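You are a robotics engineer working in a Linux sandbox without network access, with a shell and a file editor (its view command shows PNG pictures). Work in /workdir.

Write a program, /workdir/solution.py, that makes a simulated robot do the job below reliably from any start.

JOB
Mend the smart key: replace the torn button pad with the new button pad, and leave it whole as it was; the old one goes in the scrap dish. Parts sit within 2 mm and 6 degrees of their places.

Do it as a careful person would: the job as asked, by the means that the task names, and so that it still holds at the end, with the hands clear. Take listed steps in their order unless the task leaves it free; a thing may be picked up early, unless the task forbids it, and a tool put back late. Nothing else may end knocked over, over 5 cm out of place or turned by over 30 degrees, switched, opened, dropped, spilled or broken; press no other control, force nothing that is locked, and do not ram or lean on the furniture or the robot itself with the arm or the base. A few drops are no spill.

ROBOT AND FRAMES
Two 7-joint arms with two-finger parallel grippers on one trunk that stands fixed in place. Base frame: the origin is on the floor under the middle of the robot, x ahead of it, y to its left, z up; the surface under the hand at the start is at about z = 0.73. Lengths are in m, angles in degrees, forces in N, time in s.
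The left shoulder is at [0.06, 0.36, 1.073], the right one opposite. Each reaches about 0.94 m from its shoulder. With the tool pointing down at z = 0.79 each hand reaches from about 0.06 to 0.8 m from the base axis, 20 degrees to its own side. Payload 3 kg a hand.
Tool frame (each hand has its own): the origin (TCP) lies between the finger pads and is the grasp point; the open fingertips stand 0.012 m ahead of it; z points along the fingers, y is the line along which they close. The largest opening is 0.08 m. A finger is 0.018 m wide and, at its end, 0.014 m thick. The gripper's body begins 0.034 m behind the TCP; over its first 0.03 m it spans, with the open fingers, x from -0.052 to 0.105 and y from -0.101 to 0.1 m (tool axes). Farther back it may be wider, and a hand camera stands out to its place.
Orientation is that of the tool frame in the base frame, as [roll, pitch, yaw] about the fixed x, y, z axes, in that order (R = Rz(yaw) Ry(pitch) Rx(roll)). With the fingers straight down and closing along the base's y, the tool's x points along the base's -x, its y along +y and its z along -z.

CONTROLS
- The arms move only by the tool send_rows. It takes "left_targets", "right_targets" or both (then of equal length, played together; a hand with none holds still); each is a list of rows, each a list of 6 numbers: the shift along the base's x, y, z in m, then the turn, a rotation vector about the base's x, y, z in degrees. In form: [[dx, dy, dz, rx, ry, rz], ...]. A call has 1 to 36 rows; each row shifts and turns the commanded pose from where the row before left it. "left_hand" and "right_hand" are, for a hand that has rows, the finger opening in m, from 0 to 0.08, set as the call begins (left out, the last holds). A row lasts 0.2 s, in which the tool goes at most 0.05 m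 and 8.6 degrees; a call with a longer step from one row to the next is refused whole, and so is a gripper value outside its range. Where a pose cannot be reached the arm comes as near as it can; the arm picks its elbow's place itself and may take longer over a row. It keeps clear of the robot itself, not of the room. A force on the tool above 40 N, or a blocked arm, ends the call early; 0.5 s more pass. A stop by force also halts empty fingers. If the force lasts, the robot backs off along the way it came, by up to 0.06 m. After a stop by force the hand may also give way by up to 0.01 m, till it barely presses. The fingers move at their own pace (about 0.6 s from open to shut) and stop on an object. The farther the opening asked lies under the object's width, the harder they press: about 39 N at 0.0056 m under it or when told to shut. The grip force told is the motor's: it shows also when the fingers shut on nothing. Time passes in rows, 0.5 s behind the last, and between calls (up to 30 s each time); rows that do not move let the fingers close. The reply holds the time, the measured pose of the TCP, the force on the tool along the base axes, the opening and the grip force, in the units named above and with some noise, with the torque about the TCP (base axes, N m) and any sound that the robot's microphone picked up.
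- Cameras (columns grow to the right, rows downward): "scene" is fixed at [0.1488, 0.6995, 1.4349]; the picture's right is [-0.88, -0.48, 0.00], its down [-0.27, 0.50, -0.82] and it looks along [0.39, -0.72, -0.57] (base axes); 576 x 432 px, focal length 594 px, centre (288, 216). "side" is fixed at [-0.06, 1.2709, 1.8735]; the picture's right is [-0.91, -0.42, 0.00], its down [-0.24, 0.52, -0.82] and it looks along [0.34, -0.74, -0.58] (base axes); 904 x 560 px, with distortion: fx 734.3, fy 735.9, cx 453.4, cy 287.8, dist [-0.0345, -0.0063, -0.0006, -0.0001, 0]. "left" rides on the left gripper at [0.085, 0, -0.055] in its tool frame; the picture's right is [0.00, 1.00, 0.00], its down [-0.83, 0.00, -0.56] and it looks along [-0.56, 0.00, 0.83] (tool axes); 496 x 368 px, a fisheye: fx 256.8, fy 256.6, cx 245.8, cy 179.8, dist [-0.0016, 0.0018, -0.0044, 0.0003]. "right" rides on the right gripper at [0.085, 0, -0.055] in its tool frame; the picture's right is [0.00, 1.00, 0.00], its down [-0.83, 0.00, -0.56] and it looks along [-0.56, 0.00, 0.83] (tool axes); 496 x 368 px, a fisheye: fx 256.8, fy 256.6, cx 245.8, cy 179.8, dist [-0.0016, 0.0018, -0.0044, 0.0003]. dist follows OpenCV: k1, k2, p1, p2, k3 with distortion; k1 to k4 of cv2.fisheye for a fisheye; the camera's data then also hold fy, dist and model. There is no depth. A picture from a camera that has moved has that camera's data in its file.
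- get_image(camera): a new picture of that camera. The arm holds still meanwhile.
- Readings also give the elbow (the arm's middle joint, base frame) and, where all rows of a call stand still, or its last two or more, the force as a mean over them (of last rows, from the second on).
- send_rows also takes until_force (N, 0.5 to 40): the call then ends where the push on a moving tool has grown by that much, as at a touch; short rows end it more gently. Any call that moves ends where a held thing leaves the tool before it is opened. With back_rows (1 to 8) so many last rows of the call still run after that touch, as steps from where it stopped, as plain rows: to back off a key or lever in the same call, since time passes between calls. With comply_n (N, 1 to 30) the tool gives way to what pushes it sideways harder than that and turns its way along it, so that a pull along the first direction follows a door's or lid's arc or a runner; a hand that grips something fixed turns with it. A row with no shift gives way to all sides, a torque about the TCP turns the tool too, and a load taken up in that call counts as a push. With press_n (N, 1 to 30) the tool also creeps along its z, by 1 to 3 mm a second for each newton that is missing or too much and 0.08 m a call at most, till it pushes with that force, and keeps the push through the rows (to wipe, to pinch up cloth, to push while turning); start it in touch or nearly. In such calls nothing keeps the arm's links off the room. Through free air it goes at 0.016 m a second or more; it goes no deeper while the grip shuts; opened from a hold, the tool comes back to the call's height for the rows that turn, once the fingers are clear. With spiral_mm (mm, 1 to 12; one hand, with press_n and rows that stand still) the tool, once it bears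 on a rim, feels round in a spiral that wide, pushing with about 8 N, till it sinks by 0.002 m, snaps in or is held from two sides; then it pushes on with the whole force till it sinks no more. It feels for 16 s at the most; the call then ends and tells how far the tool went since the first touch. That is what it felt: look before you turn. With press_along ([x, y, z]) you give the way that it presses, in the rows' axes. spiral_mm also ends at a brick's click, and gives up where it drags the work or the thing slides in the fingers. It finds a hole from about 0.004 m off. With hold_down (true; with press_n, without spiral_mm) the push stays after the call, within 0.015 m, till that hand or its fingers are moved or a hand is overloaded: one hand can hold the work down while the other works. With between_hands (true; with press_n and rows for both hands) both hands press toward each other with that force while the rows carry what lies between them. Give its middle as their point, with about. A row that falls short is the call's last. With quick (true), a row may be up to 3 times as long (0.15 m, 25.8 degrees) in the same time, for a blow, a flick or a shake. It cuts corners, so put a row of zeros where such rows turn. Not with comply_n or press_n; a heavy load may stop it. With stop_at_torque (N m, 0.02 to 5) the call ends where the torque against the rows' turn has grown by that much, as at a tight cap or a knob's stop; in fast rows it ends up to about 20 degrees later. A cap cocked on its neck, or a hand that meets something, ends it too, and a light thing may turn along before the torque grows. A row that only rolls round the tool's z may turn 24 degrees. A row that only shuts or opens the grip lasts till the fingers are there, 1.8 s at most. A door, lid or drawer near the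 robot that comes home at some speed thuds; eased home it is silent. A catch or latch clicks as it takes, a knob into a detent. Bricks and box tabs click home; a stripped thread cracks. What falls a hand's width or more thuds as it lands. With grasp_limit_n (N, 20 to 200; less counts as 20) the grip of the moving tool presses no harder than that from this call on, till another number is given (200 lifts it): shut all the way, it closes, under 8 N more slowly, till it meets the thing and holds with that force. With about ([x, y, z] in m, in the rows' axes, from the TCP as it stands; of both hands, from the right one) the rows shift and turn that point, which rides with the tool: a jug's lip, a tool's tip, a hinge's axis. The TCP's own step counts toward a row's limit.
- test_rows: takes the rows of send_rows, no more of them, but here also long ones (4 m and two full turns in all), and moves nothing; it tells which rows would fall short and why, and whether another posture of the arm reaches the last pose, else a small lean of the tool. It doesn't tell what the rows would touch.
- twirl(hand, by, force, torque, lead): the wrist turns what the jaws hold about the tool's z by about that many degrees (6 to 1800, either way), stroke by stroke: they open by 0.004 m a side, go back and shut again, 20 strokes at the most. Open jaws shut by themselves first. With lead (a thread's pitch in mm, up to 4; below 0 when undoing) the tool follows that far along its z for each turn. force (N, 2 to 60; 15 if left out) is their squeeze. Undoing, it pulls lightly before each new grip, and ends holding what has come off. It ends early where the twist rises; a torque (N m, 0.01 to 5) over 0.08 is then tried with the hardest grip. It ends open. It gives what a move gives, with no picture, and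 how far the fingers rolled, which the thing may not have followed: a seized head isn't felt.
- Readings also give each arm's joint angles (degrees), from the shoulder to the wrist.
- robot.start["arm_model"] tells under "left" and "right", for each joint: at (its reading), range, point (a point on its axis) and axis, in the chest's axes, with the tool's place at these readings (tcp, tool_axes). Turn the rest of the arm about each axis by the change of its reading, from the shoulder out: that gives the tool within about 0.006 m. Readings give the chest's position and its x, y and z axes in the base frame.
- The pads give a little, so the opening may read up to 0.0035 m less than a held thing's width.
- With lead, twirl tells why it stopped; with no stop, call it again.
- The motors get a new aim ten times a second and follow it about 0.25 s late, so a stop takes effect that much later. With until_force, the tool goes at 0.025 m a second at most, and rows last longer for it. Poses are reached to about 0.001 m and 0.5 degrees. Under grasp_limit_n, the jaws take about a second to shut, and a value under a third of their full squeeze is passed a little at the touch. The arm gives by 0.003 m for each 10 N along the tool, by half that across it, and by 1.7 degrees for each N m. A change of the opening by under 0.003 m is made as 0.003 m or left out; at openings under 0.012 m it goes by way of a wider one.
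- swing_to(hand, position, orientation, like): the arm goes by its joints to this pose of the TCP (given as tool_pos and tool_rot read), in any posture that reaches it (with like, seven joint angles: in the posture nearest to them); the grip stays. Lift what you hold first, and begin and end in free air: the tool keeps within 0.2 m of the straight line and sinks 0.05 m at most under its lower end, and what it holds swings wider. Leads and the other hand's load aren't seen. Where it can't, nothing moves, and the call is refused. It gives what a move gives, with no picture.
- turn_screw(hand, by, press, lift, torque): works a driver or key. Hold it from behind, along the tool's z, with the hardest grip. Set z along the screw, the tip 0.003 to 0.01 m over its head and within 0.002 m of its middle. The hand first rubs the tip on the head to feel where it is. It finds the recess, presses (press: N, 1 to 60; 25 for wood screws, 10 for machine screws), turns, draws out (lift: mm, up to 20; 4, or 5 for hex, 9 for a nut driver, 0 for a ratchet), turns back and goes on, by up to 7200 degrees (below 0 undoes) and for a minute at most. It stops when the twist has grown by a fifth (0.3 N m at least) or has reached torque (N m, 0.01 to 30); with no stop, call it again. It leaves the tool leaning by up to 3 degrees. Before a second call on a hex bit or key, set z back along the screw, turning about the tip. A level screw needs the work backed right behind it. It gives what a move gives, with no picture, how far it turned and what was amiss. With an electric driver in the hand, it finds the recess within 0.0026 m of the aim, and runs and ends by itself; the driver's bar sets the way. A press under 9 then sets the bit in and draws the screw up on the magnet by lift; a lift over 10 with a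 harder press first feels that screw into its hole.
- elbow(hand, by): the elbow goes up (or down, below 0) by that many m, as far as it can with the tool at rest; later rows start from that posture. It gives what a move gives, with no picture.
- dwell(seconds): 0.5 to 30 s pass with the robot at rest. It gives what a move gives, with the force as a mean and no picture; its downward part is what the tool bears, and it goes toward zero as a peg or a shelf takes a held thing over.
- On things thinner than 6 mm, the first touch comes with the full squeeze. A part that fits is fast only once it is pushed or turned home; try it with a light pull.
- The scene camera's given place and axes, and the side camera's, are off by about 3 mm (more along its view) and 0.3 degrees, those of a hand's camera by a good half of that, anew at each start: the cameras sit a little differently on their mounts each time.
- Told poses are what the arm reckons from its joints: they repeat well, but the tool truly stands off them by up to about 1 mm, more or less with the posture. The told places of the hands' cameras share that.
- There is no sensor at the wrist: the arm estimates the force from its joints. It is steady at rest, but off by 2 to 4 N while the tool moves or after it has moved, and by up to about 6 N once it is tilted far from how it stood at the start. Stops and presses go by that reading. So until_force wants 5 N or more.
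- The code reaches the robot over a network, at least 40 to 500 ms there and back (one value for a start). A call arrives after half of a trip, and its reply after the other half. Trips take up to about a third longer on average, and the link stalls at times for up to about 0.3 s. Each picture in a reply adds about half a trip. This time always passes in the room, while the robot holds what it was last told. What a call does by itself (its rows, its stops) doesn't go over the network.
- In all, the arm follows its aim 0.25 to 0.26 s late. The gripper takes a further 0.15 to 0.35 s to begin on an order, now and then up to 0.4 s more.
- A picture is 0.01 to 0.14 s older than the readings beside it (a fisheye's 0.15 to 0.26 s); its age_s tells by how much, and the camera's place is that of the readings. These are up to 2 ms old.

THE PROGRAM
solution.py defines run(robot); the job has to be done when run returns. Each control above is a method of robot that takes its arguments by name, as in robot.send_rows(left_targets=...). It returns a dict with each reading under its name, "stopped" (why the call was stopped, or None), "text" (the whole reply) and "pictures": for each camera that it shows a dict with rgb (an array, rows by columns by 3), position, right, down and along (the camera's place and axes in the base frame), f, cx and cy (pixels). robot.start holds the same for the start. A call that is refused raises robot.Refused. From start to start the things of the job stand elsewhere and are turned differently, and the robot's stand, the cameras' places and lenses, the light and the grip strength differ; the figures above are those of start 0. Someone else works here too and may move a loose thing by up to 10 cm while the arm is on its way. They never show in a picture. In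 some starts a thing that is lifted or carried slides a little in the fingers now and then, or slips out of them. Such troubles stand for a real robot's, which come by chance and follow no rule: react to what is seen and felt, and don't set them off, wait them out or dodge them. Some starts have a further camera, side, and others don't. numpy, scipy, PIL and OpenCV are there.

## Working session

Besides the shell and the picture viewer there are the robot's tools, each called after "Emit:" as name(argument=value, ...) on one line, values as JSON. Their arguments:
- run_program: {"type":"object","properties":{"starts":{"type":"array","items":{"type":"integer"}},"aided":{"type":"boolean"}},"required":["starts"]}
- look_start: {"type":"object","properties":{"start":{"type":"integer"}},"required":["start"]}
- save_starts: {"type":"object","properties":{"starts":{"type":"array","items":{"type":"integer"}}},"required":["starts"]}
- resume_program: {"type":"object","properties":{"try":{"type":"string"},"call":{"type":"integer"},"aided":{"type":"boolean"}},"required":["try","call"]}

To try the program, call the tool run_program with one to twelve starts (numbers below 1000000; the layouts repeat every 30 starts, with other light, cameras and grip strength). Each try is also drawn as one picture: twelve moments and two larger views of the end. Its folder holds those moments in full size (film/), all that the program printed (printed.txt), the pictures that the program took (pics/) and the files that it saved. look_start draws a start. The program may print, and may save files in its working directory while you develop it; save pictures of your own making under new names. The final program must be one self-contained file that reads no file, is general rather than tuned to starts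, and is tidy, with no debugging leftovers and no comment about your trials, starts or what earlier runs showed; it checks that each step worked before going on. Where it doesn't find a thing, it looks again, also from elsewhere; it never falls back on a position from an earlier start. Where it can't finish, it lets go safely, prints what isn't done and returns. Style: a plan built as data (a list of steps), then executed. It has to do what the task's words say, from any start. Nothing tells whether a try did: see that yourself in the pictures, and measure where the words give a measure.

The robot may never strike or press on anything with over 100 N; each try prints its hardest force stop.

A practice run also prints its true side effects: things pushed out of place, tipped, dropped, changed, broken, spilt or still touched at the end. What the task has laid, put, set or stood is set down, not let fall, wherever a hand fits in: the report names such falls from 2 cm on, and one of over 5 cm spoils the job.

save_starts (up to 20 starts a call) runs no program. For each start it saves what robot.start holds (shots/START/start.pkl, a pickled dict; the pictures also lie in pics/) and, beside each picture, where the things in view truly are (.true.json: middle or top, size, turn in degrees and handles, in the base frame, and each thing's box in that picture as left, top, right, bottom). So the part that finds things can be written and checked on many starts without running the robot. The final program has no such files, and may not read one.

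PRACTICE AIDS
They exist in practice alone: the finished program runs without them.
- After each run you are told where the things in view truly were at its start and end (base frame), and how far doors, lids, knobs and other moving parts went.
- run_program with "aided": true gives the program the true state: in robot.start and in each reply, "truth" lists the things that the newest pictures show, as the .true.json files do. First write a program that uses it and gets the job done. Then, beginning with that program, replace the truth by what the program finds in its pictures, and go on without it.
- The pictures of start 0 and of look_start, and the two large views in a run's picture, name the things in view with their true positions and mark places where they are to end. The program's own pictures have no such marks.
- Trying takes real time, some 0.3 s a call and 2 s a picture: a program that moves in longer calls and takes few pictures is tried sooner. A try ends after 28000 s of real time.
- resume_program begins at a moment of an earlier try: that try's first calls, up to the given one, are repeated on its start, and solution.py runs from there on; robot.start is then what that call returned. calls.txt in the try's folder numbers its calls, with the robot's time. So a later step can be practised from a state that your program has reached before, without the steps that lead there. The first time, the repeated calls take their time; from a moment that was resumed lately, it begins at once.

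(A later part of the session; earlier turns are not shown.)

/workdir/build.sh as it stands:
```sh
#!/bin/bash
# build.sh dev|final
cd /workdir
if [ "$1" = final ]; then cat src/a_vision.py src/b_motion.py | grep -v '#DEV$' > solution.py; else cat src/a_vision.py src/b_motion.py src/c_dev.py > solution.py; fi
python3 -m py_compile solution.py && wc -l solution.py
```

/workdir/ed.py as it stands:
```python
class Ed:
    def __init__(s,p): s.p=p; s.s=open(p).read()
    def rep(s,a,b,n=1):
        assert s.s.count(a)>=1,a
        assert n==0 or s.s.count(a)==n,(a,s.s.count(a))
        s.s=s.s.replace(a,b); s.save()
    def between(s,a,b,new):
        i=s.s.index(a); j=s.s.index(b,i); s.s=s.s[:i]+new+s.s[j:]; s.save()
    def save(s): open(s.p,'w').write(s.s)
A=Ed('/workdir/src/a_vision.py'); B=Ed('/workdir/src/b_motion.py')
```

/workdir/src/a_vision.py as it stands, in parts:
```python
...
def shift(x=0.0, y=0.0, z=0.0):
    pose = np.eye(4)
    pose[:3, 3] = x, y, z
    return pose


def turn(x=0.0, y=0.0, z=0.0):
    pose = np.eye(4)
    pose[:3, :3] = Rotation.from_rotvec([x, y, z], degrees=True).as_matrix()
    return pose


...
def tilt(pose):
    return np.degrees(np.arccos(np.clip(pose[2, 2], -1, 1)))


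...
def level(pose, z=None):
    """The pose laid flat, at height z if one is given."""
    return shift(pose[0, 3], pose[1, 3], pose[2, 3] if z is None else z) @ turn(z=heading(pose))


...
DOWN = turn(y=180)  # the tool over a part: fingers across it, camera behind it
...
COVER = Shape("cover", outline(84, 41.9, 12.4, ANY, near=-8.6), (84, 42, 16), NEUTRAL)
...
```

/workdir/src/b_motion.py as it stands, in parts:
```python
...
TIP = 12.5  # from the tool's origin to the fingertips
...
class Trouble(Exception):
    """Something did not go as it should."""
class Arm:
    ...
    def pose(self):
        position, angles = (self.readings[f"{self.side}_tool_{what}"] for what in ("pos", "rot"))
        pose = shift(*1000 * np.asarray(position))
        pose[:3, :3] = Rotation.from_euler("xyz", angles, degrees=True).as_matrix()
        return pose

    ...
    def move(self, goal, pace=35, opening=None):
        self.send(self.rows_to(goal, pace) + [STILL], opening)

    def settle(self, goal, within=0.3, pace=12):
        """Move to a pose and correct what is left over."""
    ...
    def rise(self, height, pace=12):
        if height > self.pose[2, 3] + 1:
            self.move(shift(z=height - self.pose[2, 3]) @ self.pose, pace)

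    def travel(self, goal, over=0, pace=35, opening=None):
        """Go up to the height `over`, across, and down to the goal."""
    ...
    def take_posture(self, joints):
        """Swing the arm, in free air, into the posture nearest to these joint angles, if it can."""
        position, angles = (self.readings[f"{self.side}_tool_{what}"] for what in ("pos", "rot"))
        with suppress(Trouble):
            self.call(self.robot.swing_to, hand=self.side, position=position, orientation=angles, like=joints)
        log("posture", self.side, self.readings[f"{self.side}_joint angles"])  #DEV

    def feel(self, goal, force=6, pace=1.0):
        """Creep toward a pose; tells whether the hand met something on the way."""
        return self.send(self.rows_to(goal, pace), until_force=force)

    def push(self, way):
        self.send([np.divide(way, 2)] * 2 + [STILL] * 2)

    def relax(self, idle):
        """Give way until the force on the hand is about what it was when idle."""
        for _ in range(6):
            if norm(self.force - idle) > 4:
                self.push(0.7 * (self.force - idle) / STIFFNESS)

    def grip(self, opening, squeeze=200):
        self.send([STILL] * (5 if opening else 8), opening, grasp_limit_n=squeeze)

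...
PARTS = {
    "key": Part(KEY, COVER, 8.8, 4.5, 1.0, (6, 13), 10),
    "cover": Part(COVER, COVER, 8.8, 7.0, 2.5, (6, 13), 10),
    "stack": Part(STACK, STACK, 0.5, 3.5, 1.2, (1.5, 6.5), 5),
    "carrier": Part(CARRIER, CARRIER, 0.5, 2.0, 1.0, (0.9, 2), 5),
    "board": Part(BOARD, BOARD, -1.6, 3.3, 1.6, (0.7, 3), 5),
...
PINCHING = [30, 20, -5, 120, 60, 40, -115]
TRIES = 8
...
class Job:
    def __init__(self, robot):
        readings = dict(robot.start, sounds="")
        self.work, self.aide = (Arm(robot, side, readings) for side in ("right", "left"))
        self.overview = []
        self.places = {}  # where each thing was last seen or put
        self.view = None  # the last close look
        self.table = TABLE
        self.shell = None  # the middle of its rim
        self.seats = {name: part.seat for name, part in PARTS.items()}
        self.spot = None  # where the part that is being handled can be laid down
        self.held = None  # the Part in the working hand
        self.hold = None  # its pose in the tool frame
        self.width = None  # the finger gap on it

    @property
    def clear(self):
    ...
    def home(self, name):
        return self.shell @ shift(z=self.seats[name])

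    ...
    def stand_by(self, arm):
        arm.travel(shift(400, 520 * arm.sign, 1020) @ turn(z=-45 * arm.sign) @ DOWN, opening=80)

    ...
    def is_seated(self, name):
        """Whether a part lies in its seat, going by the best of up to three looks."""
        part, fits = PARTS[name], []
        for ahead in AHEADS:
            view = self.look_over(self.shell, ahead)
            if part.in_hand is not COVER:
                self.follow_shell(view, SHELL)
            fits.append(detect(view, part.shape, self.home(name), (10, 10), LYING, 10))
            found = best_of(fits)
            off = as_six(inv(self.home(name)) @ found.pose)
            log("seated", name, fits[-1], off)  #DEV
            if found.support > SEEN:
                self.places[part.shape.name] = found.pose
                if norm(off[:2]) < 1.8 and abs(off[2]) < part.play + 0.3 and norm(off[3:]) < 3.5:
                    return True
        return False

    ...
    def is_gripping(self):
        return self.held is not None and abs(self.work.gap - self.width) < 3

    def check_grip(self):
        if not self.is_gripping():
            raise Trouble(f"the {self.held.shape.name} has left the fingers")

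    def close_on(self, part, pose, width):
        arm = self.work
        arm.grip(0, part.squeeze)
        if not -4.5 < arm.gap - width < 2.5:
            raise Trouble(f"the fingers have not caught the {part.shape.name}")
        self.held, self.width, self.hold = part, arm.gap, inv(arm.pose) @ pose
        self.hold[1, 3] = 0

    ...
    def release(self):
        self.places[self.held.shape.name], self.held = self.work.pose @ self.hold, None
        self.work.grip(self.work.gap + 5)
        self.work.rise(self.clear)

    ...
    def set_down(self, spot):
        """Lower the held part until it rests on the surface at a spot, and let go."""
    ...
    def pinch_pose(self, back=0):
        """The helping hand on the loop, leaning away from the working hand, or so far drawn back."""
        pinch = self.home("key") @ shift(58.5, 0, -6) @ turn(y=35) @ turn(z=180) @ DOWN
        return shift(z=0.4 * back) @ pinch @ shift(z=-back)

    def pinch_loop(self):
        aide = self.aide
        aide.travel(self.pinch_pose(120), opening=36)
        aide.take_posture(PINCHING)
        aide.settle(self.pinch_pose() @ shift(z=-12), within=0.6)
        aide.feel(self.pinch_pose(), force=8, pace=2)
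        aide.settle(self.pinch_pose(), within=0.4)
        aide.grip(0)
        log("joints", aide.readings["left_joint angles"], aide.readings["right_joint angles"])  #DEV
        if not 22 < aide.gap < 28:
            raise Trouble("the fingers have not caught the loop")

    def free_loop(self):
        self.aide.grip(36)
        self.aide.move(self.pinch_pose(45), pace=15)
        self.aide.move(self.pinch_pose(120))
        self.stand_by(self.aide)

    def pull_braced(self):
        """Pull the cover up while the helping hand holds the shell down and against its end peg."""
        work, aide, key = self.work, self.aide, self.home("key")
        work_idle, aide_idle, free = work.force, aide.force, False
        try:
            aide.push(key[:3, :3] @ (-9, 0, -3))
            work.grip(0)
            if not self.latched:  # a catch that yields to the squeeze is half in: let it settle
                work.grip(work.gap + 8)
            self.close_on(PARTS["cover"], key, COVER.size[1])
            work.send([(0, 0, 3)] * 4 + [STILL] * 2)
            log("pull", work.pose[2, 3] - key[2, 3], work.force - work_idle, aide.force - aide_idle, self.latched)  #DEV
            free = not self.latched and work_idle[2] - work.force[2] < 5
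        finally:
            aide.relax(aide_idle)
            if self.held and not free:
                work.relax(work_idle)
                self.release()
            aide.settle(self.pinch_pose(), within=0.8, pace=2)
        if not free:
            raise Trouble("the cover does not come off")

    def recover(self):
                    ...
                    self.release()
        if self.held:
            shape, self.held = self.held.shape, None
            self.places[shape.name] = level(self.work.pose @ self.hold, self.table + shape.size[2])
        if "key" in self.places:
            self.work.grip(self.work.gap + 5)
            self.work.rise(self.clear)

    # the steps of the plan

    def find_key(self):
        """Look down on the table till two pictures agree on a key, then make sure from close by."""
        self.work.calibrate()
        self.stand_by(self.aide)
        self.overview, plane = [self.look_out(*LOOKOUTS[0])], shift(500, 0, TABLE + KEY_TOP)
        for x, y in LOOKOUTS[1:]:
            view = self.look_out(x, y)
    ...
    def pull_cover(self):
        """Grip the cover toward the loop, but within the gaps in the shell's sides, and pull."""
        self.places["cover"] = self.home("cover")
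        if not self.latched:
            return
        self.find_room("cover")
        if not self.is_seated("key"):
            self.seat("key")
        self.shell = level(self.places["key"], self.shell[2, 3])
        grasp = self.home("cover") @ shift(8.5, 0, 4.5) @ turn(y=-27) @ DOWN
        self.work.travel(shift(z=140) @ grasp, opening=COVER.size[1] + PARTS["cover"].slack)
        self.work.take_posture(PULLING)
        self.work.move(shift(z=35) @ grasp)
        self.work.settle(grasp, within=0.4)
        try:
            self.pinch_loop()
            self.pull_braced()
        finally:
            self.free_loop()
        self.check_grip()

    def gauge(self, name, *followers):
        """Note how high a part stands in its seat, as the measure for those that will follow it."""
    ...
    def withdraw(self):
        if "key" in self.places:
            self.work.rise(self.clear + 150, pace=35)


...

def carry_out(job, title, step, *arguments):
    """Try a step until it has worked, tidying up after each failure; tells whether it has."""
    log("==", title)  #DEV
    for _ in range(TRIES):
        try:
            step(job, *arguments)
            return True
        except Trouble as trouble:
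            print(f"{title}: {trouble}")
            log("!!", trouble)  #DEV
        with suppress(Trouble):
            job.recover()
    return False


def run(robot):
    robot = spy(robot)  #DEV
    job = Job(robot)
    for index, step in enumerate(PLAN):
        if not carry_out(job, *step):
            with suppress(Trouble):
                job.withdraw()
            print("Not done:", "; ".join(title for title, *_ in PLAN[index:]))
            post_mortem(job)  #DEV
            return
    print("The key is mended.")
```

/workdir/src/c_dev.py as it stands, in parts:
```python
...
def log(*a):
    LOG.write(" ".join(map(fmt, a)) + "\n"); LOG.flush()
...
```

```bash
cd /workdir && python3 - <<'P'
exec(open('/workdir/ed.py').read())
B.rep('''                if norm(off[:2]) < 1.8 and abs(off[2]) < part.play + 0.3 and norm(off[3:]) < 3.5:
                    return True
''','''                sunk = abs(off[2]) < part.play + 0.3 and tilt(found.pose) < 1.5 * part.play
                if sunk and norm(off[:2]) < 1.8 and abs(off[5]) < 3.5:
                    return True
''')
B.rep('shift(58.5, 0, -6) @ turn(y=35)','shift(57.5, 0, -6) @ turn(y=38)')
B.rep('shift(8.5, 0, 4.5) @ turn(y=-27)','shift(14, 0, 4.8) @ turn(y=-30)')
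B.between('    def pinch_loop(self):','    # the steps of the plan','''    def pinch_loop(self):
        aide = self.aide
        aide.travel(self.pinch_pose(120), opening=36)
        aide.take_posture(PINCHING)
        self.pinching = True
        aide.settle(self.pinch_pose() @ shift(z=-12), within=0.6)
        aide.feel(self.pinch_pose(), force=8, pace=2)
        aide.settle(self.pinch_pose(), within=0.4)
        aide.grip(0)
        log("joints", aide.readings["left_joint angles"], aide.readings["right_joint angles"])  #DEV
        if not 22 < aide.gap < 28:
            raise Trouble("the fingers have not caught the loop")

    def free_loop(self):
        """Take the helping hand off the loop and out of the way, if it is not."""
        if self.pinching:
            self.aide.grip(36)
            self.aide.move(self.pinch_pose(45), pace=15)
            self.aide.move(self.pinch_pose(120))
            self.stand_by(self.aide)
            self.pinching = False

    def pull_straight(self):
        """Pull up step by step, giving way sideways, until the held cover comes or the pull is hard."""
        arm = self.work
        idle, start = self.idle, arm.pose[2, 3]
        for _ in range(22):
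            load = arm.force - idle
            log("pull", arm.pose[2, 3] - start, load, self.aide.force, self.latched)  #DEV
            if arm.pose[2, 3] > start + 4 or load[2] < -26:
                return
            arm.push(np.r_[np.clip(load[:2] / 4, -1.5, 1.5), 1.5])

    def pull_braced(self):
        """Pull the cover off while the helping hand holds the shell down and against its end peg."""
        work, aide, key = self.work, self.aide, self.home("key")
        grasp, work_idle, aide_idle = work.pose, work.force, aide.force
        try:
            aide.push(key[:3, :3] @ (-12, 0, -4))
            self.close_on(PARTS["cover"], key, COVER.size[1])
            with suppress(Trouble):  # the jerk of the catches may stop the call
                self.pull_straight(work_idle)
        finally:
            aide.relax(aide_idle)
        if self.latched or not self.is_gripping():
            work.feel(grasp)
            work.relax(work_idle)
            self.release()
            raise Trouble("the cover does not come off")
        work.rise(grasp[2, 3] + 12, pace=3)

    def recover(self):
        """Get back to empty hands that are clear of the work."""
        self.free_loop()
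        if self.is_gripping():
            try:
                self.set_down(self.spot)
            except Trouble:
                if self.is_gripping():
                    self.work.feel(level(self.work.pose @ DOWN, self.table + TIP) @ DOWN, pace=3)
                    self.release()
        if self.held:
            shape, self.held = self.held.shape, None
            self.places[shape.name] = level(self.work.pose @ self.hold, self.table + shape.size[2])
        if "key" in self.places:
            self.work.grip(self.work.gap + 5)
            self.work.rise(self.clear)

''')
P
grep -n "def pull_straight" -A32 src/b_motion.py; grep -n -B3 -A22 "== pull the cover" runs/063_start84/log.txt | head -5; sed -n '/^joints/,/^== lay/p' runs/063_start84/log.txt | head -50 | cut -c1-220
```

```text
563:    def pull_straight(self):
564-        """Pull up step by step, giving way sideways, until the held cover comes or the pull is hard."""
565-        arm = self.work
566-        idle, start = self.idle, arm.pose[2, 3]
567-        for _ in range(22):
568-            load = arm.force - idle
569-            log("pull", arm.pose[2, 3] - start, load, self.aide.force, self.latched)  #DEV
570-            if arm.pose[2, 3] > start + 4 or load[2] < -26:
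571-                return
572-            arm.push(np.r_[np.clip(load[:2] / 4, -1.5, 1.5), 1.5])
573-
574-    def pull_braced(self):
575-        """Pull the cover off while the helping hand holds the shell down and against its end peg."""
576-        work, aide, key = self.work, self.aide, self.home("key")
577-        grasp, work_idle, aide_idle = work.pose, work.force, aide.force
578-        try:
579-            aide.push(key[:3, :3] @ (-12, 0, -4))
580-            self.close_on(PARTS["cover"], key, COVER.size[1])
581-            with suppress(Trouble):  # the jerk of the catches may stop the call
582-                self.pull_straight(work_idle)
583-        finally:
584-            aide.relax(aide_idle)
585-        if self.latched or not self.is_gripping():
586-            work.feel(grasp)
587-            work.relax(work_idle)
588-            self.release()
589-            raise Trouble("the cover does not come off")
590-        work.rise(grasp[2, 3] + 12, pace=3)
591-
592-    def recover(self):
593-        """Get back to empty hands that are clear of the work."""
594-        self.free_loop()
595-        if self.is_gripping():
24-      #14 r n1 [565.0, -59.8, 805.9] F [-0.50 -1.50 -0.40] g 60.1/0  
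25-   #15 pic right t26
26-close key [565.3, -109.6, 770.8, 90.1, 0.1, 0.1]@0.96
27:== pull the cover off
28-      #16 r n8 [565.4, -59.6, 1020.0] F [0.00 0.40 -1.00] g 60.1/0  
joints [33.10 42.80 5.10 107.20 72.70 25.00 -119.60] [-16.70 41.40 38.60 127.60 9.60 11.30 -86.20]
      #42 l n4 [565.7, -52.3, 764.3] F [-4.30 18.00 7.70] g 25.1/20  
      #43 r n8 [564.9, -100.8, 776.1] F [1.20 -0.80 2.60] g 41.6/21  pop
      #44 r n5 [564.9, -100.9, 775.1] F [0.70 -0.40 -0.30] g 49.8/0  snap
      #45 r n8 [564.9, -100.6, 775.3] F [1.30 -1.80 -0.50] g 41.6/21  
      #46 r n6 [564.7, -102.2, 785.7] F [1.20 -4.40 -5.80] g 41.6/22  
pull 14.94 [0.3, -4.3, -4.4] [-3.4, 8.1, 9.5] True
      #47 l n4 [565.1, -56.5, 766.4] F [1.50 3.90 4.40] g 25.1/21  
      #48 l n4 [564.9, -56.1, 766.9] F [2.40 2.80 2.70] g 25.1/21  
      #49 r n5 [563.9, -101.3, 786.4] F [0.50 -0.10 -0.40] g 46.9/0  
      #50 r n2 [564.6, -101.4, 796.4] F [0.50 1.00 0.60] g 46.9/0  
      #51 l n4 [564.4, -53.6, 764.7] F [0.80 -2.80 1.00] g 25.1/21  
      #52 l n2 [565.2, -50.6, 764.1] F [-0.30 -2.10 -0.10] g 25.1/21  
      #53 l n5 [565.8, -49.7, 763.8] F [0.20 0.70 0.50] g 36.3/0  
      #54 l n6 [565.0, -24.8, 820.2] F [-0.60 0.40 -0.20] g 36.3/0  
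      #55 l n4 [564.9, 17.4, 910.5] F [0.30 0.80 -0.30] g 36.3/0  
      #56 l n5 [564.7, 17.5, 1020.9] F [0.70 0.90 0.50] g 36.3/0  
      #57 l n17 [400.1, 520.0, 1020.8] F [1.10 -0.70 0.10] g 79.9/0  
!! the cover does not come off
      #58 r n5 [565.0, -101.1, 796.3] F [0.20 1.70 -0.80] g 51.8/0  
      #59 r n8 [564.7, -100.7, 1020.8] F [1.10 0.30 0.40] g 51.8/0  
      #60 r n15 [400.1, -41.0, 1020.4] F [-1.40 -0.20 -0.90] g 79.9/0  
   #61 pic right t118
spot [417.0, 48.1, 731.8, 90.0, 0.0, 0.0]
      #62 r n14 [565.4, -58.7, 1020.0] F [0.10 -0.20 0.40] g 59.7/0  
      #63 r n8 [565.2, -59.8, 796.9] F [0.40 -0.50 0.20] g 59.7/0  
      #64 r n1 [565.1, -59.8, 796.9] F [0.40 -0.50 0.10] g 59.7/0  
   #65 pic right t126
seated key [564.3, -109.3, 770.4, 89.8, -0.0, -0.1]@0.92 [0.48, 0.84, -0.36, -0.01, -0.08, -0.25]
      #66 r n5 [564.7, -60.0, 915.9] F [0.10 1.00 -0.60] g 59.7/0  
      #67 r n5 [564.6, -100.3, 915.8] F [0.70 -0.60 -0.20] g 51.8/0  
      #68 swing_to time: 133.9 | left_tool_pos: [0.4004, 0.5197, 1.0208] | left_tool_rot: [-179.5, -0.1, 135.1] | left_ft_force: [0.7, -0.1, 0.7] | left_torque: [-0.09, -0.15, 0.05] | left_finger_gap: 0.0799 | left_grip_
posture right [-28.10 21.30 52.10 130.70 18.70 27.20 -85.50]
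      #69 r n5 [564.4, -100.2, 810.3] F [0.90 -1.30 -0.20] g 51.8/0  
      #70 r n4 [564.5, -101.5, 774.8] F [1.70 1.70 -0.30] g 51.8/0  
      #71 r n2 [564.5, -101.5, 775.0] F [1.80 1.70 -0.40] g 51.8/0  
      #72 r n2 [564.6, -100.4, 776.1] F [0.60 -0.60 -0.10] g 51.8/0  
      #73 r n2 [563.9, -100.6, 775.0] F [0.30 -0.80 -0.30] g 51.8/0  
      #74 r n2 [564.6, -100.3, 774.9] F [0.20 -0.50 -1.40] g 51.8/0  
      #75 l n17 [565.0, 16.9, 1020.2] F [-0.30 2.00 0.70] g 36.0/0  
      #76 l n5 [564.5, 18.4, 911.4] F [-0.20 0.70 1.30] g 36.0/0  
      #77 swing_to time: 150.4 | left_tool_pos: [0.5648, 0.0187, 0.9117] | left_tool_rot: [179.9, 35.0, 90.0] | left_ft_force: [0.4, 0.4, -0.5] | left_torque: [-0.29, -0.24, -0.22] | left_finger_gap: 0.036 | left_grip_fo
posture left [31.90 19.30 -1.70 121.70 60.40 35.30 -109.30]
      #78 l n14 [564.6, -44.0, 775.2] F [-0.70 0.80 0.50] g 36.0/0  
      #79 l n7 [563.9, -50.7, 764.3] F [-0.50 0.30 1.50] g 36.0/0  
      #80 l n2 [565.5, -51.1, 764.2] F [-0.60 0.60 1.20] g 36.0/0  
      #81 l n2 [564.3, -51.4, 765.6] F [-0.50 0.50 0.70] g 36.0/0  
      #82 l n2 [564.7, -50.4, 765.2] F [-1.00 1.40 0.70] g 36.0/0  
      #83 l n2 [564.9, -50.3, 764.1] F [-0.30 1.60 1.00] g 36.0/0  
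      #84 l n2 [563.9, -50.8, 765.4] F [0.20 1.50 0.20] g 36.0/0  
```

```bash
cd /workdir && python3 - <<'P'
exec(open('/workdir/ed.py').read())
B.between('    def pull_straight(self):','    def recover(self):','''    def pull_straight(self, idle):
        """Pull up step by step, giving way sideways, until the hand comes up or the pull is hard."""
        arm, start = self.work, self.work.pose[2, 3]
        for _ in range(22):
            load = arm.force - idle
            log("pull", arm.pose[2, 3] - start, load, self.aide.force, self.latched)  #DEV
            if arm.pose[2, 3] > start + 4 or load[2] < -31:
                return
            arm.push(np.r_[np.clip(load[:2] / 4, -1.5, 1.5), 1.5])

    def pull_braced(self):
        """Pull the cover off while the helping hand holds the shell down and against its end peg."""
        work, aide, key = self.work, self.aide, self.home("key")
        grasp, work_idle, aide_idle = work.pose, work.force, aide.force
        try:
            aide.push(key[:3, :3] @ (-12, 0, -4))
            self.close_on(PARTS["cover"], key, COVER.size[1])
            with suppress(Trouble):  # the jerk with which the catches yield may stop a call
                self.pull_straight(work_idle)
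        finally:
            work.relax(work_idle)
            aide.relax(aide_idle)
        if self.latched or not self.is_gripping():
            work.feel(grasp)
            self.release()
            raise Trouble("the cover does not come off")
        work.rise(grasp[2, 3] + 12, pace=3)

''')
B.rep('''        try:
            self.pinch_loop()
            self.pull_braced()
        finally:
            self.free_loop()
        self.check_grip()
''','''        self.pinch_loop()
        self.pull_braced()
        self.free_loop()
        self.check_grip()
''')
B.rep('''        self.width = None  # the finger gap on it
''','''        self.width = None  # the finger gap on it
        self.pinching = False  # whether the helping hand is at the key's loop
''')
B.between('def carry_out(','def run(robot)','''def carry_out(job, title, step, *arguments):
    """Try a step until it has worked, tidying up before each new try; tells whether it has."""
    log("==", title)  #DEV
    for failures in range(TRIES):
        try:
            if failures:
                job.recover()
            step(job, *arguments)
            return True
        except Trouble as trouble:
            print(f"{title}: {trouble}")
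            log("!!", trouble)  #DEV
    return False


''')
B.rep('''            with suppress(Trouble):
                job.withdraw()
''','''            for tidy_up in (job.recover, job.withdraw):
                with suppress(Trouble):
                    tidy_up()
''')
P
sed -n '/def pull_cover/,/def gauge/p' src/b_motion.py; tail -40 src/b_motion.py; ./build.sh dev
```

```text
    def pull_cover(self):
        """Grip the cover toward the loop, but within the gaps in the shell's sides, and pull."""
        self.places["cover"] = self.home("cover")
        if not self.latched:
            return
        self.find_room("cover")
        if not self.is_seated("key"):
            self.seat("key")
        self.shell = level(self.places["key"], self.shell[2, 3])
        grasp = self.home("cover") @ shift(14, 0, 4.8) @ turn(y=-30) @ DOWN
        self.work.travel(shift(z=140) @ grasp, opening=COVER.size[1] + PARTS["cover"].slack)
        self.work.take_posture(PULLING)
        self.work.move(shift(z=35) @ grasp)
        self.work.settle(grasp, within=0.4)
        self.pinch_loop()
        self.pull_braced()
        self.free_loop()
        self.check_grip()

    def gauge(self, name, *followers):
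    ("see how the cell's carrier sits", Job.gauge, "carrier", "carrier", "stack"),
    ("lay the board and the carrier with its cell on the mat", Job.lay_stack_aside),
    ("see how the torn pad sits", Job.gauge, "torn pad", "new pad"),
    ("put the torn pad in the scrap dish", Job.scrap, "torn pad"),
    ("see that the shell is empty", Job.check_empty),
    ("seat the new pad", Job.seat, "new pad"),
    ("seat the board and the carrier", Job.seat_stack),
    ("seat the cover", Job.seat, "cover"),
    ("press the cover home", Job.press_cover),
    ("take the hand away", Job.withdraw),
]


def carry_out(job, title, step, *arguments):
    """Try a step until it has worked, tidying up before each new try; tells whether it has."""
    log("==", title)  #DEV
    for failures in range(TRIES):
        try:
            if failures:
                job.recover()
            step(job, *arguments)
            return True
        except Trouble as trouble:
            print(f"{title}: {trouble}")
            log("!!", trouble)  #DEV
    return False


def run(robot):
    robot = spy(robot)  #DEV
    job = Job(robot)
    for index, step in enumerate(PLAN):
        if not carry_out(job, *step):
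            for tidy_up in (job.recover, job.withdraw):
                with suppress(Trouble):
                    tidy_up()
            print("Not done:", "; ".join(title for title, *_ in PLAN[index:]))
            post_mortem(job)  #DEV
            return
    print("The key is mended.")
1217 solution.py
```

Emit:
run_program(starts=[50,62,63,67,69,71,83,84,87,90], aided=true)

```text
start 50: the program ran to its end; ended at 405 s after 278 calls; force stops 0; side effects: none; picture: runs/070_start50/film.png
truly, at the start (base frame, m): new button pad middle [0.371, 0.05, 0.747], turned -58.0 degrees; smart key cover middle [0.515, 0.04, 0.763], turned -90.0 degrees; scrap top [0.603, 0.055, 0.734], turned -94.0 degrees; polishing cloth middle [0.557, 0.403, 0.755], its own corners [[0.514, 0.378, 0.748], [0.568, 0.305, 0.733], [0.61, 0.402, 0.733], [0.494, 0.516, 0.733]], 22% lying open; smart key shell middle [0.515, 0.047, 0.757], turned -90.0 degrees; scrap dish middle [0.603, 0.055, 0.74], turned -94.0 degrees; smart key leaflet middle [0.849, 0.187, 0.863], turned -94.0 degrees; pad rest middle [0.371, 0.05, 0.738], turned -58.0 degrees; open plastic bag middle [0.85, -0.145, 0.789]; small plastic bag middle [0.858, -0.251, 0.744]; small plastic bag middle [0.863, -0.335, 0.744]
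truly, at the end (base frame, m): new button pad middle [0.515, 0.04, 0.755], turned -89.0 degrees; smart key cover middle [0.515, 0.04, 0.763], turned -90.0 degrees; torn button pad middle [0.604, 0.056, 0.737], turned 175.0 degrees; scrap top [0.603, 0.056, 0.734], turned -95.0 degrees; smart key shell middle [0.514, 0.046, 0.757], turned -89.0 degrees; scrap dish middle [0.603, 0.056, 0.74], turned -95.0 degrees; pad rest middle [0.371, 0.05, 0.738], turned -58.0 degrees; polishing cloth middle [0.557, 0.403, 0.755], its own corners [[0.514, 0.378, 0.748], [0.568, 0.305, 0.733], [0.61, 0.402, 0.733], [0.494, 0.516, 0.733]], 22% lying open; care kit case middle [0.5, 0.695, 0.744], turned -90.0 degrees; smart key leaflet middle [0.849, 0.187, 0.863], turned -94.0 degrees; open plastic bag middle [0.85, -0.145, 0.789]
The key is mended.

start 62: the program ran to its end; ended at 470 s after 271 calls; force stops 0; side effects: none; picture: runs/070_start62/film.png
truly, at the start (base frame, m): new button pad middle [0.496, -0.033, 0.747], turned -103.0 degrees; smart key cover middle [0.615, -0.01, 0.763], turned -90.0 degrees; scrap top [0.72, -0.034, 0.734], turned -105.0 degrees; smart key shell middle [0.615, -0.003, 0.757], turned -90.0 degrees; pad rest middle [0.496, -0.033, 0.738], turned -103.0 degrees; polishing cloth middle [0.657, 0.353, 0.755], its own corners [[0.614, 0.328, 0.748], [0.668, 0.255, 0.733], [0.71, 0.352, 0.733], [0.594, 0.466, 0.733]], 22% lying open; scrap dish middle [0.72, -0.034, 0.74], turned -105.0 degrees; smart key leaflet middle [0.952, 0.133, 0.863], turned -89.0 degrees; open plastic bag middle [0.95, -0.195, 0.789]
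truly, at the end (base frame, m): new button pad middle [0.616, -0.011, 0.755], turned -90.0 degrees; smart key cover middle [0.616, -0.01, 0.763], turned -90.0 degrees; torn button pad middle [0.72, -0.033, 0.737], turned 165.0 degrees; scrap top [0.721, -0.034, 0.734], turned -105.0 degrees; smart key shell middle [0.616, -0.004, 0.757], turned -90.0 degrees; scrap dish middle [0.721, -0.034, 0.74], turned -105.0 degrees; pad rest middle [0.496, -0.033, 0.738], turned -103.0 degrees; care kit case middle [0.6, 0.645, 0.744], turned -90.0 degrees; smart key leaflet middle [0.952, 0.133, 0.863], turned -89.0 degrees; polishing cloth middle [0.657, 0.353, 0.755], its own corners [[0.614, 0.328, 0.748], [0.668, 0.255, 0.733], [0.71, 0.352, 0.733], [0.594, 0.466, 0.733]], 22% lying open; open plastic bag middle [0.95, -0.195, 0.789]
The key is mended.

start 63: the program ran to its end; ended at 542 s after 296 calls; force stops 1, the hardest at 40 N; side effects: none; picture: runs/070_start63/film.png
truly, at the start (base frame, m): new button pad middle [0.326, 0.05, 0.747], turned -119.0 degrees; smart key cover middle [0.465, 0.09, 0.763], turned -90.0 degrees; scrap top [0.592, 0.126, 0.734], turned 142.0 degrees; polishing cloth middle [0.507, 0.453, 0.755], its own corners [[0.464, 0.428, 0.748], [0.518, 0.355, 0.733], [0.56, 0.451, 0.733], [0.444, 0.566, 0.733]], 22% lying open; smart key shell middle [0.465, 0.097, 0.757], turned -90.0 degrees; open plastic bag middle [0.8, -0.095, 0.789]; scrap dish middle [0.592, 0.126, 0.74], turned 142.0 degrees; smart key leaflet middle [0.805, 0.279, 0.863], turned -91.0 degrees; small plastic bag middle [0.808, -0.202, 0.744]; small plastic bag middle [0.813, -0.285, 0.744]; pad rest middle [0.326, 0.05, 0.738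], turned -119.0 degrees
truly, at the end (base frame, m): new button pad middle [0.465, 0.089, 0.755], turned -90.0 degrees; smart key cover middle [0.465, 0.089, 0.763], turned -90.0 degrees; torn button pad middle [0.592, 0.126, 0.737], turned 142.0 degrees; scrap top [0.592, 0.127, 0.734], turned 142.0 degrees; smart key shell middle [0.465, 0.096, 0.757], turned -91.0 degrees; scrap dish middle [0.592, 0.127, 0.74], turned 142.0 degrees; pad rest middle [0.326, 0.05, 0.738], turned -119.0 degrees; polishing cloth middle [0.507, 0.453, 0.755], its own corners [[0.464, 0.428, 0.748], [0.518, 0.355, 0.733], [0.56, 0.451, 0.733], [0.444, 0.566, 0.733]], 22% lying open; care kit case middle [0.45, 0.745, 0.744], turned -90.0 degrees; smart key leaflet middle [0.805, 0.279, 0.863], turned -91.0 degrees; open plastic bag middle [0.8, -0.095, 0.789]
pull the cover off: stopped in row 4 (left hand): the force on the tool passed its limit at 40 N (the readings are from after the stop); the commanded pose is now the measured one
The key is mended.

start 67: the program ran to its end; ended at 489 s after 287 calls; force stops 0; side effects: none; picture: runs/070_start67/film.png
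truly, at the start (base frame, m): new button pad middle [0.516, 0.013, 0.747], turned -80.0 degrees; smart key cover middle [0.615, 0.04, 0.763], turned -90.0 degrees; scrap top [0.74, 0.022, 0.734], turned -76.0 degrees; smart key shell middle [0.615, 0.047, 0.757], turned -90.0 degrees; pad rest middle [0.516, 0.013, 0.738], turned -80.0 degrees; polishing cloth middle [0.657, 0.403, 0.755], its own corners [[0.614, 0.378, 0.748], [0.668, 0.305, 0.733], [0.71, 0.402, 0.733], [0.594, 0.516, 0.733]], 22% lying open
truly, at the end (base frame, m): new button pad middle [0.615, 0.039, 0.755], turned -90.0 degrees; smart key cover middle [0.615, 0.04, 0.763], turned -90.0 degrees; torn button pad middle [0.739, 0.024, 0.737], turned -167.0 degrees; scrap top [0.74, 0.023, 0.734], turned -76.0 degrees; smart key shell middle [0.615, 0.046, 0.757], turned -90.0 degrees; pad rest middle [0.516, 0.013, 0.738], turned -80.0 degrees; scrap dish middle [0.74, 0.023, 0.74], turned -76.0 degrees; care kit case middle [0.6, 0.695, 0.744], turned -90.0 degrees; smart key leaflet middle [0.958, 0.148, 0.863], turned -92.0 degrees; polishing cloth middle [0.657, 0.403, 0.755], its own corners [[0.614, 0.378, 0.748], [0.668, 0.305, 0.733], [0.71, 0.402, 0.733], [0.594, 0.516, 0.733]], 22% lying open; open plastic bag middle [0.95, -0.145, 0.789]
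seat the board and the carrier: there is no room on the mat for the stack
The key is mended.

start 69: the program ran to its end; ended at 453 s after 269 calls; force stops 0; side effects: none; picture: runs/070_start69/film.png
truly, at the start (base frame, m): new button pad middle [0.396, -0.091, 0.747], turned -107.0 degrees; smart key cover middle [0.515, -0.11, 0.763], turned -90.0 degrees; scrap top [0.614, -0.13, 0.734], turned -95.0 degrees; smart key shell middle [0.515, -0.103, 0.757], turned -90.0 degrees; pad rest middle [0.396, -0.091, 0.738], turned -107.0 degrees; polishing cloth middle [0.557, 0.253, 0.755], its own corners [[0.514, 0.228, 0.748], [0.568, 0.155, 0.733], [0.61, 0.252, 0.733], [0.494, 0.366, 0.733]], 22% lying open; scrap dish middle [0.614, -0.13, 0.74], turned -95.0 degrees; smart key leaflet middle [0.846, 0.028, 0.863], turned -95.0 degrees; open plastic bag middle [0.85, -0.295, 0.789]
truly, at the end (base frame, m): new button pad middle [0.515, -0.11, 0.755], turned -90.0 degrees; smart key cover middle [0.514, -0.11, 0.763], turned -91.0 degrees; torn button pad middle [0.614, -0.13, 0.737], turned 175.0 degrees; scrap top [0.614, -0.13, 0.734], turned -95.0 degrees; smart key shell middle [0.514, -0.104, 0.757], turned -90.0 degrees; scrap dish middle [0.614, -0.13, 0.74], turned -95.0 degrees; pad rest middle [0.396, -0.091, 0.738], turned -107.0 degrees; care kit case middle [0.5, 0.545, 0.744], turned -90.0 degrees; smart key leaflet middle [0.846, 0.028, 0.863], turned -95.0 degrees; polishing cloth middle [0.557, 0.253, 0.755], its own corners [[0.514, 0.228, 0.748], [0.568, 0.155, 0.733], [0.61, 0.252, 0.733], [0.494, 0.366, 0.733]], 22% lying open; open plastic bag middle [0.85, -0.295, 0.789]
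The key is mended.

start 71: the program ran to its end; ended at 414 s after 271 calls; force stops 0; side effects: none; picture: runs/070_start71/film.png
truly, at the start (base frame, m): new button pad middle [0.465, -0.032, 0.747], turned -115.0 degrees; smart key cover middle [0.565, -0.01, 0.763], turned -90.0 degrees; scrap top [0.71, -0.002, 0.734], turned -71.0 degrees; polishing cloth middle [0.607, 0.353, 0.755], its own corners [[0.564, 0.328, 0.748], [0.618, 0.255, 0.733], [0.66, 0.351, 0.733], [0.544, 0.466, 0.733]], 22% lying open; pad rest middle [0.465, -0.032, 0.738], turned -115.0 degrees; smart key shell middle [0.565, -0.003, 0.757], turned -90.0 degrees; smart key leaflet middle [0.909, 0.171, 0.863], turned -92.0 degrees; scrap dish middle [0.71, -0.002, 0.74], turned -71.0 degrees
truly, at the end (base frame, m): new button pad middle [0.565, -0.011, 0.755], turned -89.0 degrees; smart key cover middle [0.565, -0.011, 0.763], turned -90.0 degrees; torn button pad middle [0.71, -0.003, 0.737], turned -161.0 degrees; scrap top [0.711, -0.002, 0.734], turned -71.0 degrees; smart key shell middle [0.565, -0.004, 0.757], turned -89.0 degrees; pad rest middle [0.465, -0.032, 0.738], turned -115.0 degrees; scrap dish middle [0.711, -0.002, 0.74], turned -71.0 degrees; care kit case middle [0.55, 0.645, 0.744], turned -90.0 degrees; polishing cloth middle [0.607, 0.353, 0.755], its own corners [[0.564, 0.328, 0.748], [0.618, 0.255, 0.733], [0.66, 0.351, 0.733], [0.544, 0.466, 0.733]], 22% lying open; smart key leaflet middle [0.909, 0.171, 0.863], turned -92.0 degrees; open plastic bag middle [0.9, -0.195, 0.789]
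The key is mended.

start 83: the program ran to its end; ended at 411 s after 274 calls; force stops 0; side effects: none; picture: runs/070_start83/film.png
truly, at the start (base frame, m): new button pad middle [0.433, -0.01, 0.747], turned -60.0 degrees; smart key cover middle [0.515, -0.01, 0.763], turned -90.0 degrees; scrap top [0.654, -0.002, 0.734], turned -105.0 degrees; polishing cloth middle [0.557, 0.353, 0.755], its own corners [[0.514, 0.328, 0.748], [0.568, 0.255, 0.733], [0.61, 0.352, 0.733], [0.494, 0.466, 0.733]], 22% lying open; smart key shell middle [0.515, -0.003, 0.757], turned -90.0 degrees; pad rest middle [0.433, -0.01, 0.738], turned -60.0 degrees; scrap dish middle [0.654, -0.002, 0.74], turned -105.0 degrees; smart key leaflet middle [0.861, 0.124, 0.863], turned -89.0 degrees
truly, at the end (base frame, m): new button pad middle [0.515, -0.009, 0.755], turned -90.0 degrees; smart key cover middle [0.515, -0.009, 0.763], turned -90.0 degrees; torn button pad middle [0.654, -0.003, 0.737], turned 165.0 degrees; scrap top [0.655, -0.002, 0.734], turned -105.0 degrees; smart key shell middle [0.515, -0.003, 0.757], turned -90.0 degrees; pad rest middle [0.433, -0.01, 0.738], turned -61.0 degrees; scrap dish middle [0.655, -0.002, 0.74], turned -105.0 degrees; care kit case middle [0.5, 0.645, 0.744], turned -90.0 degrees; polishing cloth middle [0.557, 0.353, 0.755], its own corners [[0.514, 0.328, 0.748], [0.568, 0.255, 0.733], [0.61, 0.352, 0.733], [0.494, 0.466, 0.733]], 22% lying open; smart key leaflet middle [0.861, 0.124, 0.863], turned -89.0 degrees; open plastic bag middle [0.85, -0.195, 0.789]
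The key is mended.

start 84: the program ran to its end; ended at 916 s after 520 calls; force stops 0; side effects: none; picture: runs/070_start84/film.png
truly, at the start (base frame, m): new button pad middle [0.503, -0.146, 0.747], turned -88.0 degrees; smart key cover middle [0.565, -0.11, 0.763], turned -90.0 degrees; scrap top [0.66, -0.11, 0.734], turned -115.0 degrees; polishing cloth middle [0.607, 0.253, 0.755], its own corners [[0.564, 0.228, 0.748], [0.618, 0.155, 0.733], [0.66, 0.252, 0.733], [0.544, 0.366, 0.733]], 22% lying open; smart key shell middle [0.565, -0.103, 0.757], turned -90.0 degrees; pad rest middle [0.503, -0.146, 0.738], turned -88.0 degrees; scrap dish middle [0.66, -0.11, 0.74], turned -115.0 degrees
truly, at the end (base frame, m): new button pad middle [0.564, -0.11, 0.755], turned -90.0 degrees; smart key cover middle [0.565, -0.11, 0.763], turned -90.0 degrees; torn button pad middle [0.659, -0.109, 0.737], turned 155.0 degrees; scrap top [0.66, -0.109, 0.734], turned -115.0 degrees; smart key shell middle [0.565, -0.103, 0.757], turned -90.0 degrees; scrap dish middle [0.66, -0.109, 0.74], turned -115.0 degrees; pad rest middle [0.503, -0.146, 0.738], turned -88.0 degrees; care kit case middle [0.55, 0.545, 0.744], turned -90.0 degrees; polishing cloth middle [0.607, 0.253, 0.755], its own corners [[0.564, 0.228, 0.748], [0.618, 0.155, 0.733], [0.66, 0.252, 0.733], [0.544, 0.366, 0.733]], 22% lying open; smart key leaflet middle [0.91, 0.039, 0.863], turned -89.0 degrees; open plastic bag middle [0.9, -0.295, 0.789]
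put the torn pad in the scrap dish: stopped in row 9 (right hand): the held thing left the tool; the commanded pose is now the measured one
put the torn pad in the scrap dish: stopped in row 7 (right hand): the held thing left the tool; the commanded pose is now the measured one
seat the board and the carrier: the stack does not go into its seat
seat the board and the carrier: stopped in row 6 (right hand): the held thing left the tool; the commanded pose is now the measured one
seat the board and the carrier: stopped in row 6 (right hand): the held thing left the tool; the commanded pose is now the measured one
The key is mended.

start 87: the program ran to its end; ended at 487 s after 268 calls; force stops 0; side effects: none; picture: runs/070_start87/film.png
truly, at the start (base frame, m): new button pad middle [0.409, 0.029, 0.747], turned -92.0 degrees; smart key cover middle [0.465, 0.04, 0.763], turned -90.0 degrees; scrap top [0.584, 0.057, 0.734], turned -148.0 degrees; smart key leaflet middle [0.797, 0.215, 0.863], turned -90.0 degrees; open plastic bag middle [0.8, -0.145, 0.789]; polishing cloth middle [0.507, 0.403, 0.755], its own corners [[0.464, 0.378, 0.748], [0.518, 0.305, 0.733], [0.56, 0.402, 0.733], [0.444, 0.516, 0.733]], 22% lying open; small plastic bag middle [0.808, -0.252, 0.744]; small plastic bag middle [0.813, -0.335, 0.744]; scrap dish middle [0.584, 0.057, 0.74], turned -148.0 degrees; smart key shell middle [0.465, 0.047, 0.757], turned -90.0 degrees; yellow screwdriver middle [0.795, -0.457, 0.75], turned 92.0 degrees; work board middle [0.938, -0.322, 0.736], turned 89.0 degrees; blue screwdriver middle [0.836, -0.455, 0.749], turned 98.0 degrees; bag of spare parts middle [1.0, -0.172, 0.772]
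truly, at the end (base frame, m): new button pad middle [0.465, 0.04, 0.755], turned -91.0 degrees; smart key cover middle [0.465, 0.04, 0.763], turned -91.0 degrees; torn button pad middle [0.583, 0.058, 0.737], turned -148.0 degrees; scrap top [0.583, 0.058, 0.734], turned -148.0 degrees; smart key shell middle [0.465, 0.046, 0.757], turned -91.0 degrees; pad rest middle [0.409, 0.029, 0.738], turned -92.0 degrees; scrap dish middle [0.583, 0.058, 0.74], turned -148.0 degrees; polishing cloth middle [0.507, 0.403, 0.755], its own corners [[0.464, 0.378, 0.748], [0.518, 0.305, 0.733], [0.56, 0.402, 0.733], [0.444, 0.516, 0.733]], 22% lying open; care kit case middle [0.45, 0.695, 0.744], turned -90.0 degrees; smart key leaflet middle [0.797, 0.215, 0.863], turned -90.0 degrees; open plastic bag middle [0.8, -0.145, 0.789]
The key is mended.

start 90: the program ran to its end; ended at 419 s after 272 calls; force stops 0; side effects: none; picture: runs/070_start90/film.png
truly, at the start (base frame, m): new button pad middle [0.331, -0.014, 0.747], turned -62.0 degrees; smart key cover middle [0.465, -0.01, 0.763], turned -90.0 degrees; scrap top [0.607, -0.016, 0.734], turned -87.0 degrees; polishing cloth middle [0.507, 0.353, 0.755], its own corners [[0.464, 0.328, 0.748], [0.518, 0.255, 0.733], [0.56, 0.352, 0.733], [0.444, 0.466, 0.733]], 22% lying open; smart key shell middle [0.465, -0.003, 0.757], turned -90.0 degrees; open plastic bag middle [0.8, -0.195, 0.789]; small plastic bag middle [0.808, -0.302, 0.744]; small plastic bag middle [0.813, -0.385, 0.744]; scrap dish middle [0.607, -0.016, 0.74], turned -87.0 degrees; smart key leaflet middle [0.806, 0.136, 0.863], turned -91.0 degrees; pad rest middle [0.331, -0.014, 0.738], turned -62.0 degrees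; yellow screwdriver middle [0.795, -0.507, 0.75], turned 92.0 degrees; blue screwdriver middle [0.836, -0.505, 0.749], turned 98.0 degrees
truly, at the end (base frame, m): new button pad middle [0.465, -0.011, 0.755], turned -90.0 degrees; smart key cover middle [0.465, -0.011, 0.763], turned -90.0 degrees; torn button pad middle [0.607, -0.016, 0.737], turned -177.0 degrees; scrap top [0.608, -0.016, 0.734], turned -87.0 degrees; smart key shell middle [0.465, -0.004, 0.757], turned -90.0 degrees; pad rest middle [0.331, -0.014, 0.738], turned -62.0 degrees; scrap dish middle [0.608, -0.016, 0.74], turned -87.0 degrees; care kit case middle [0.45, 0.645, 0.744], turned -90.0 degrees; polishing cloth middle [0.507, 0.353, 0.755], its own corners [[0.464, 0.328, 0.748], [0.518, 0.255, 0.733], [0.56, 0.352, 0.733], [0.444, 0.466, 0.733]], 22% lying open; smart key leaflet middle [0.806, 0.136, 0.863], turned -91.0 degrees; open plastic bag middle [0.8, -0.195, 0.789]
The key is mended.
```

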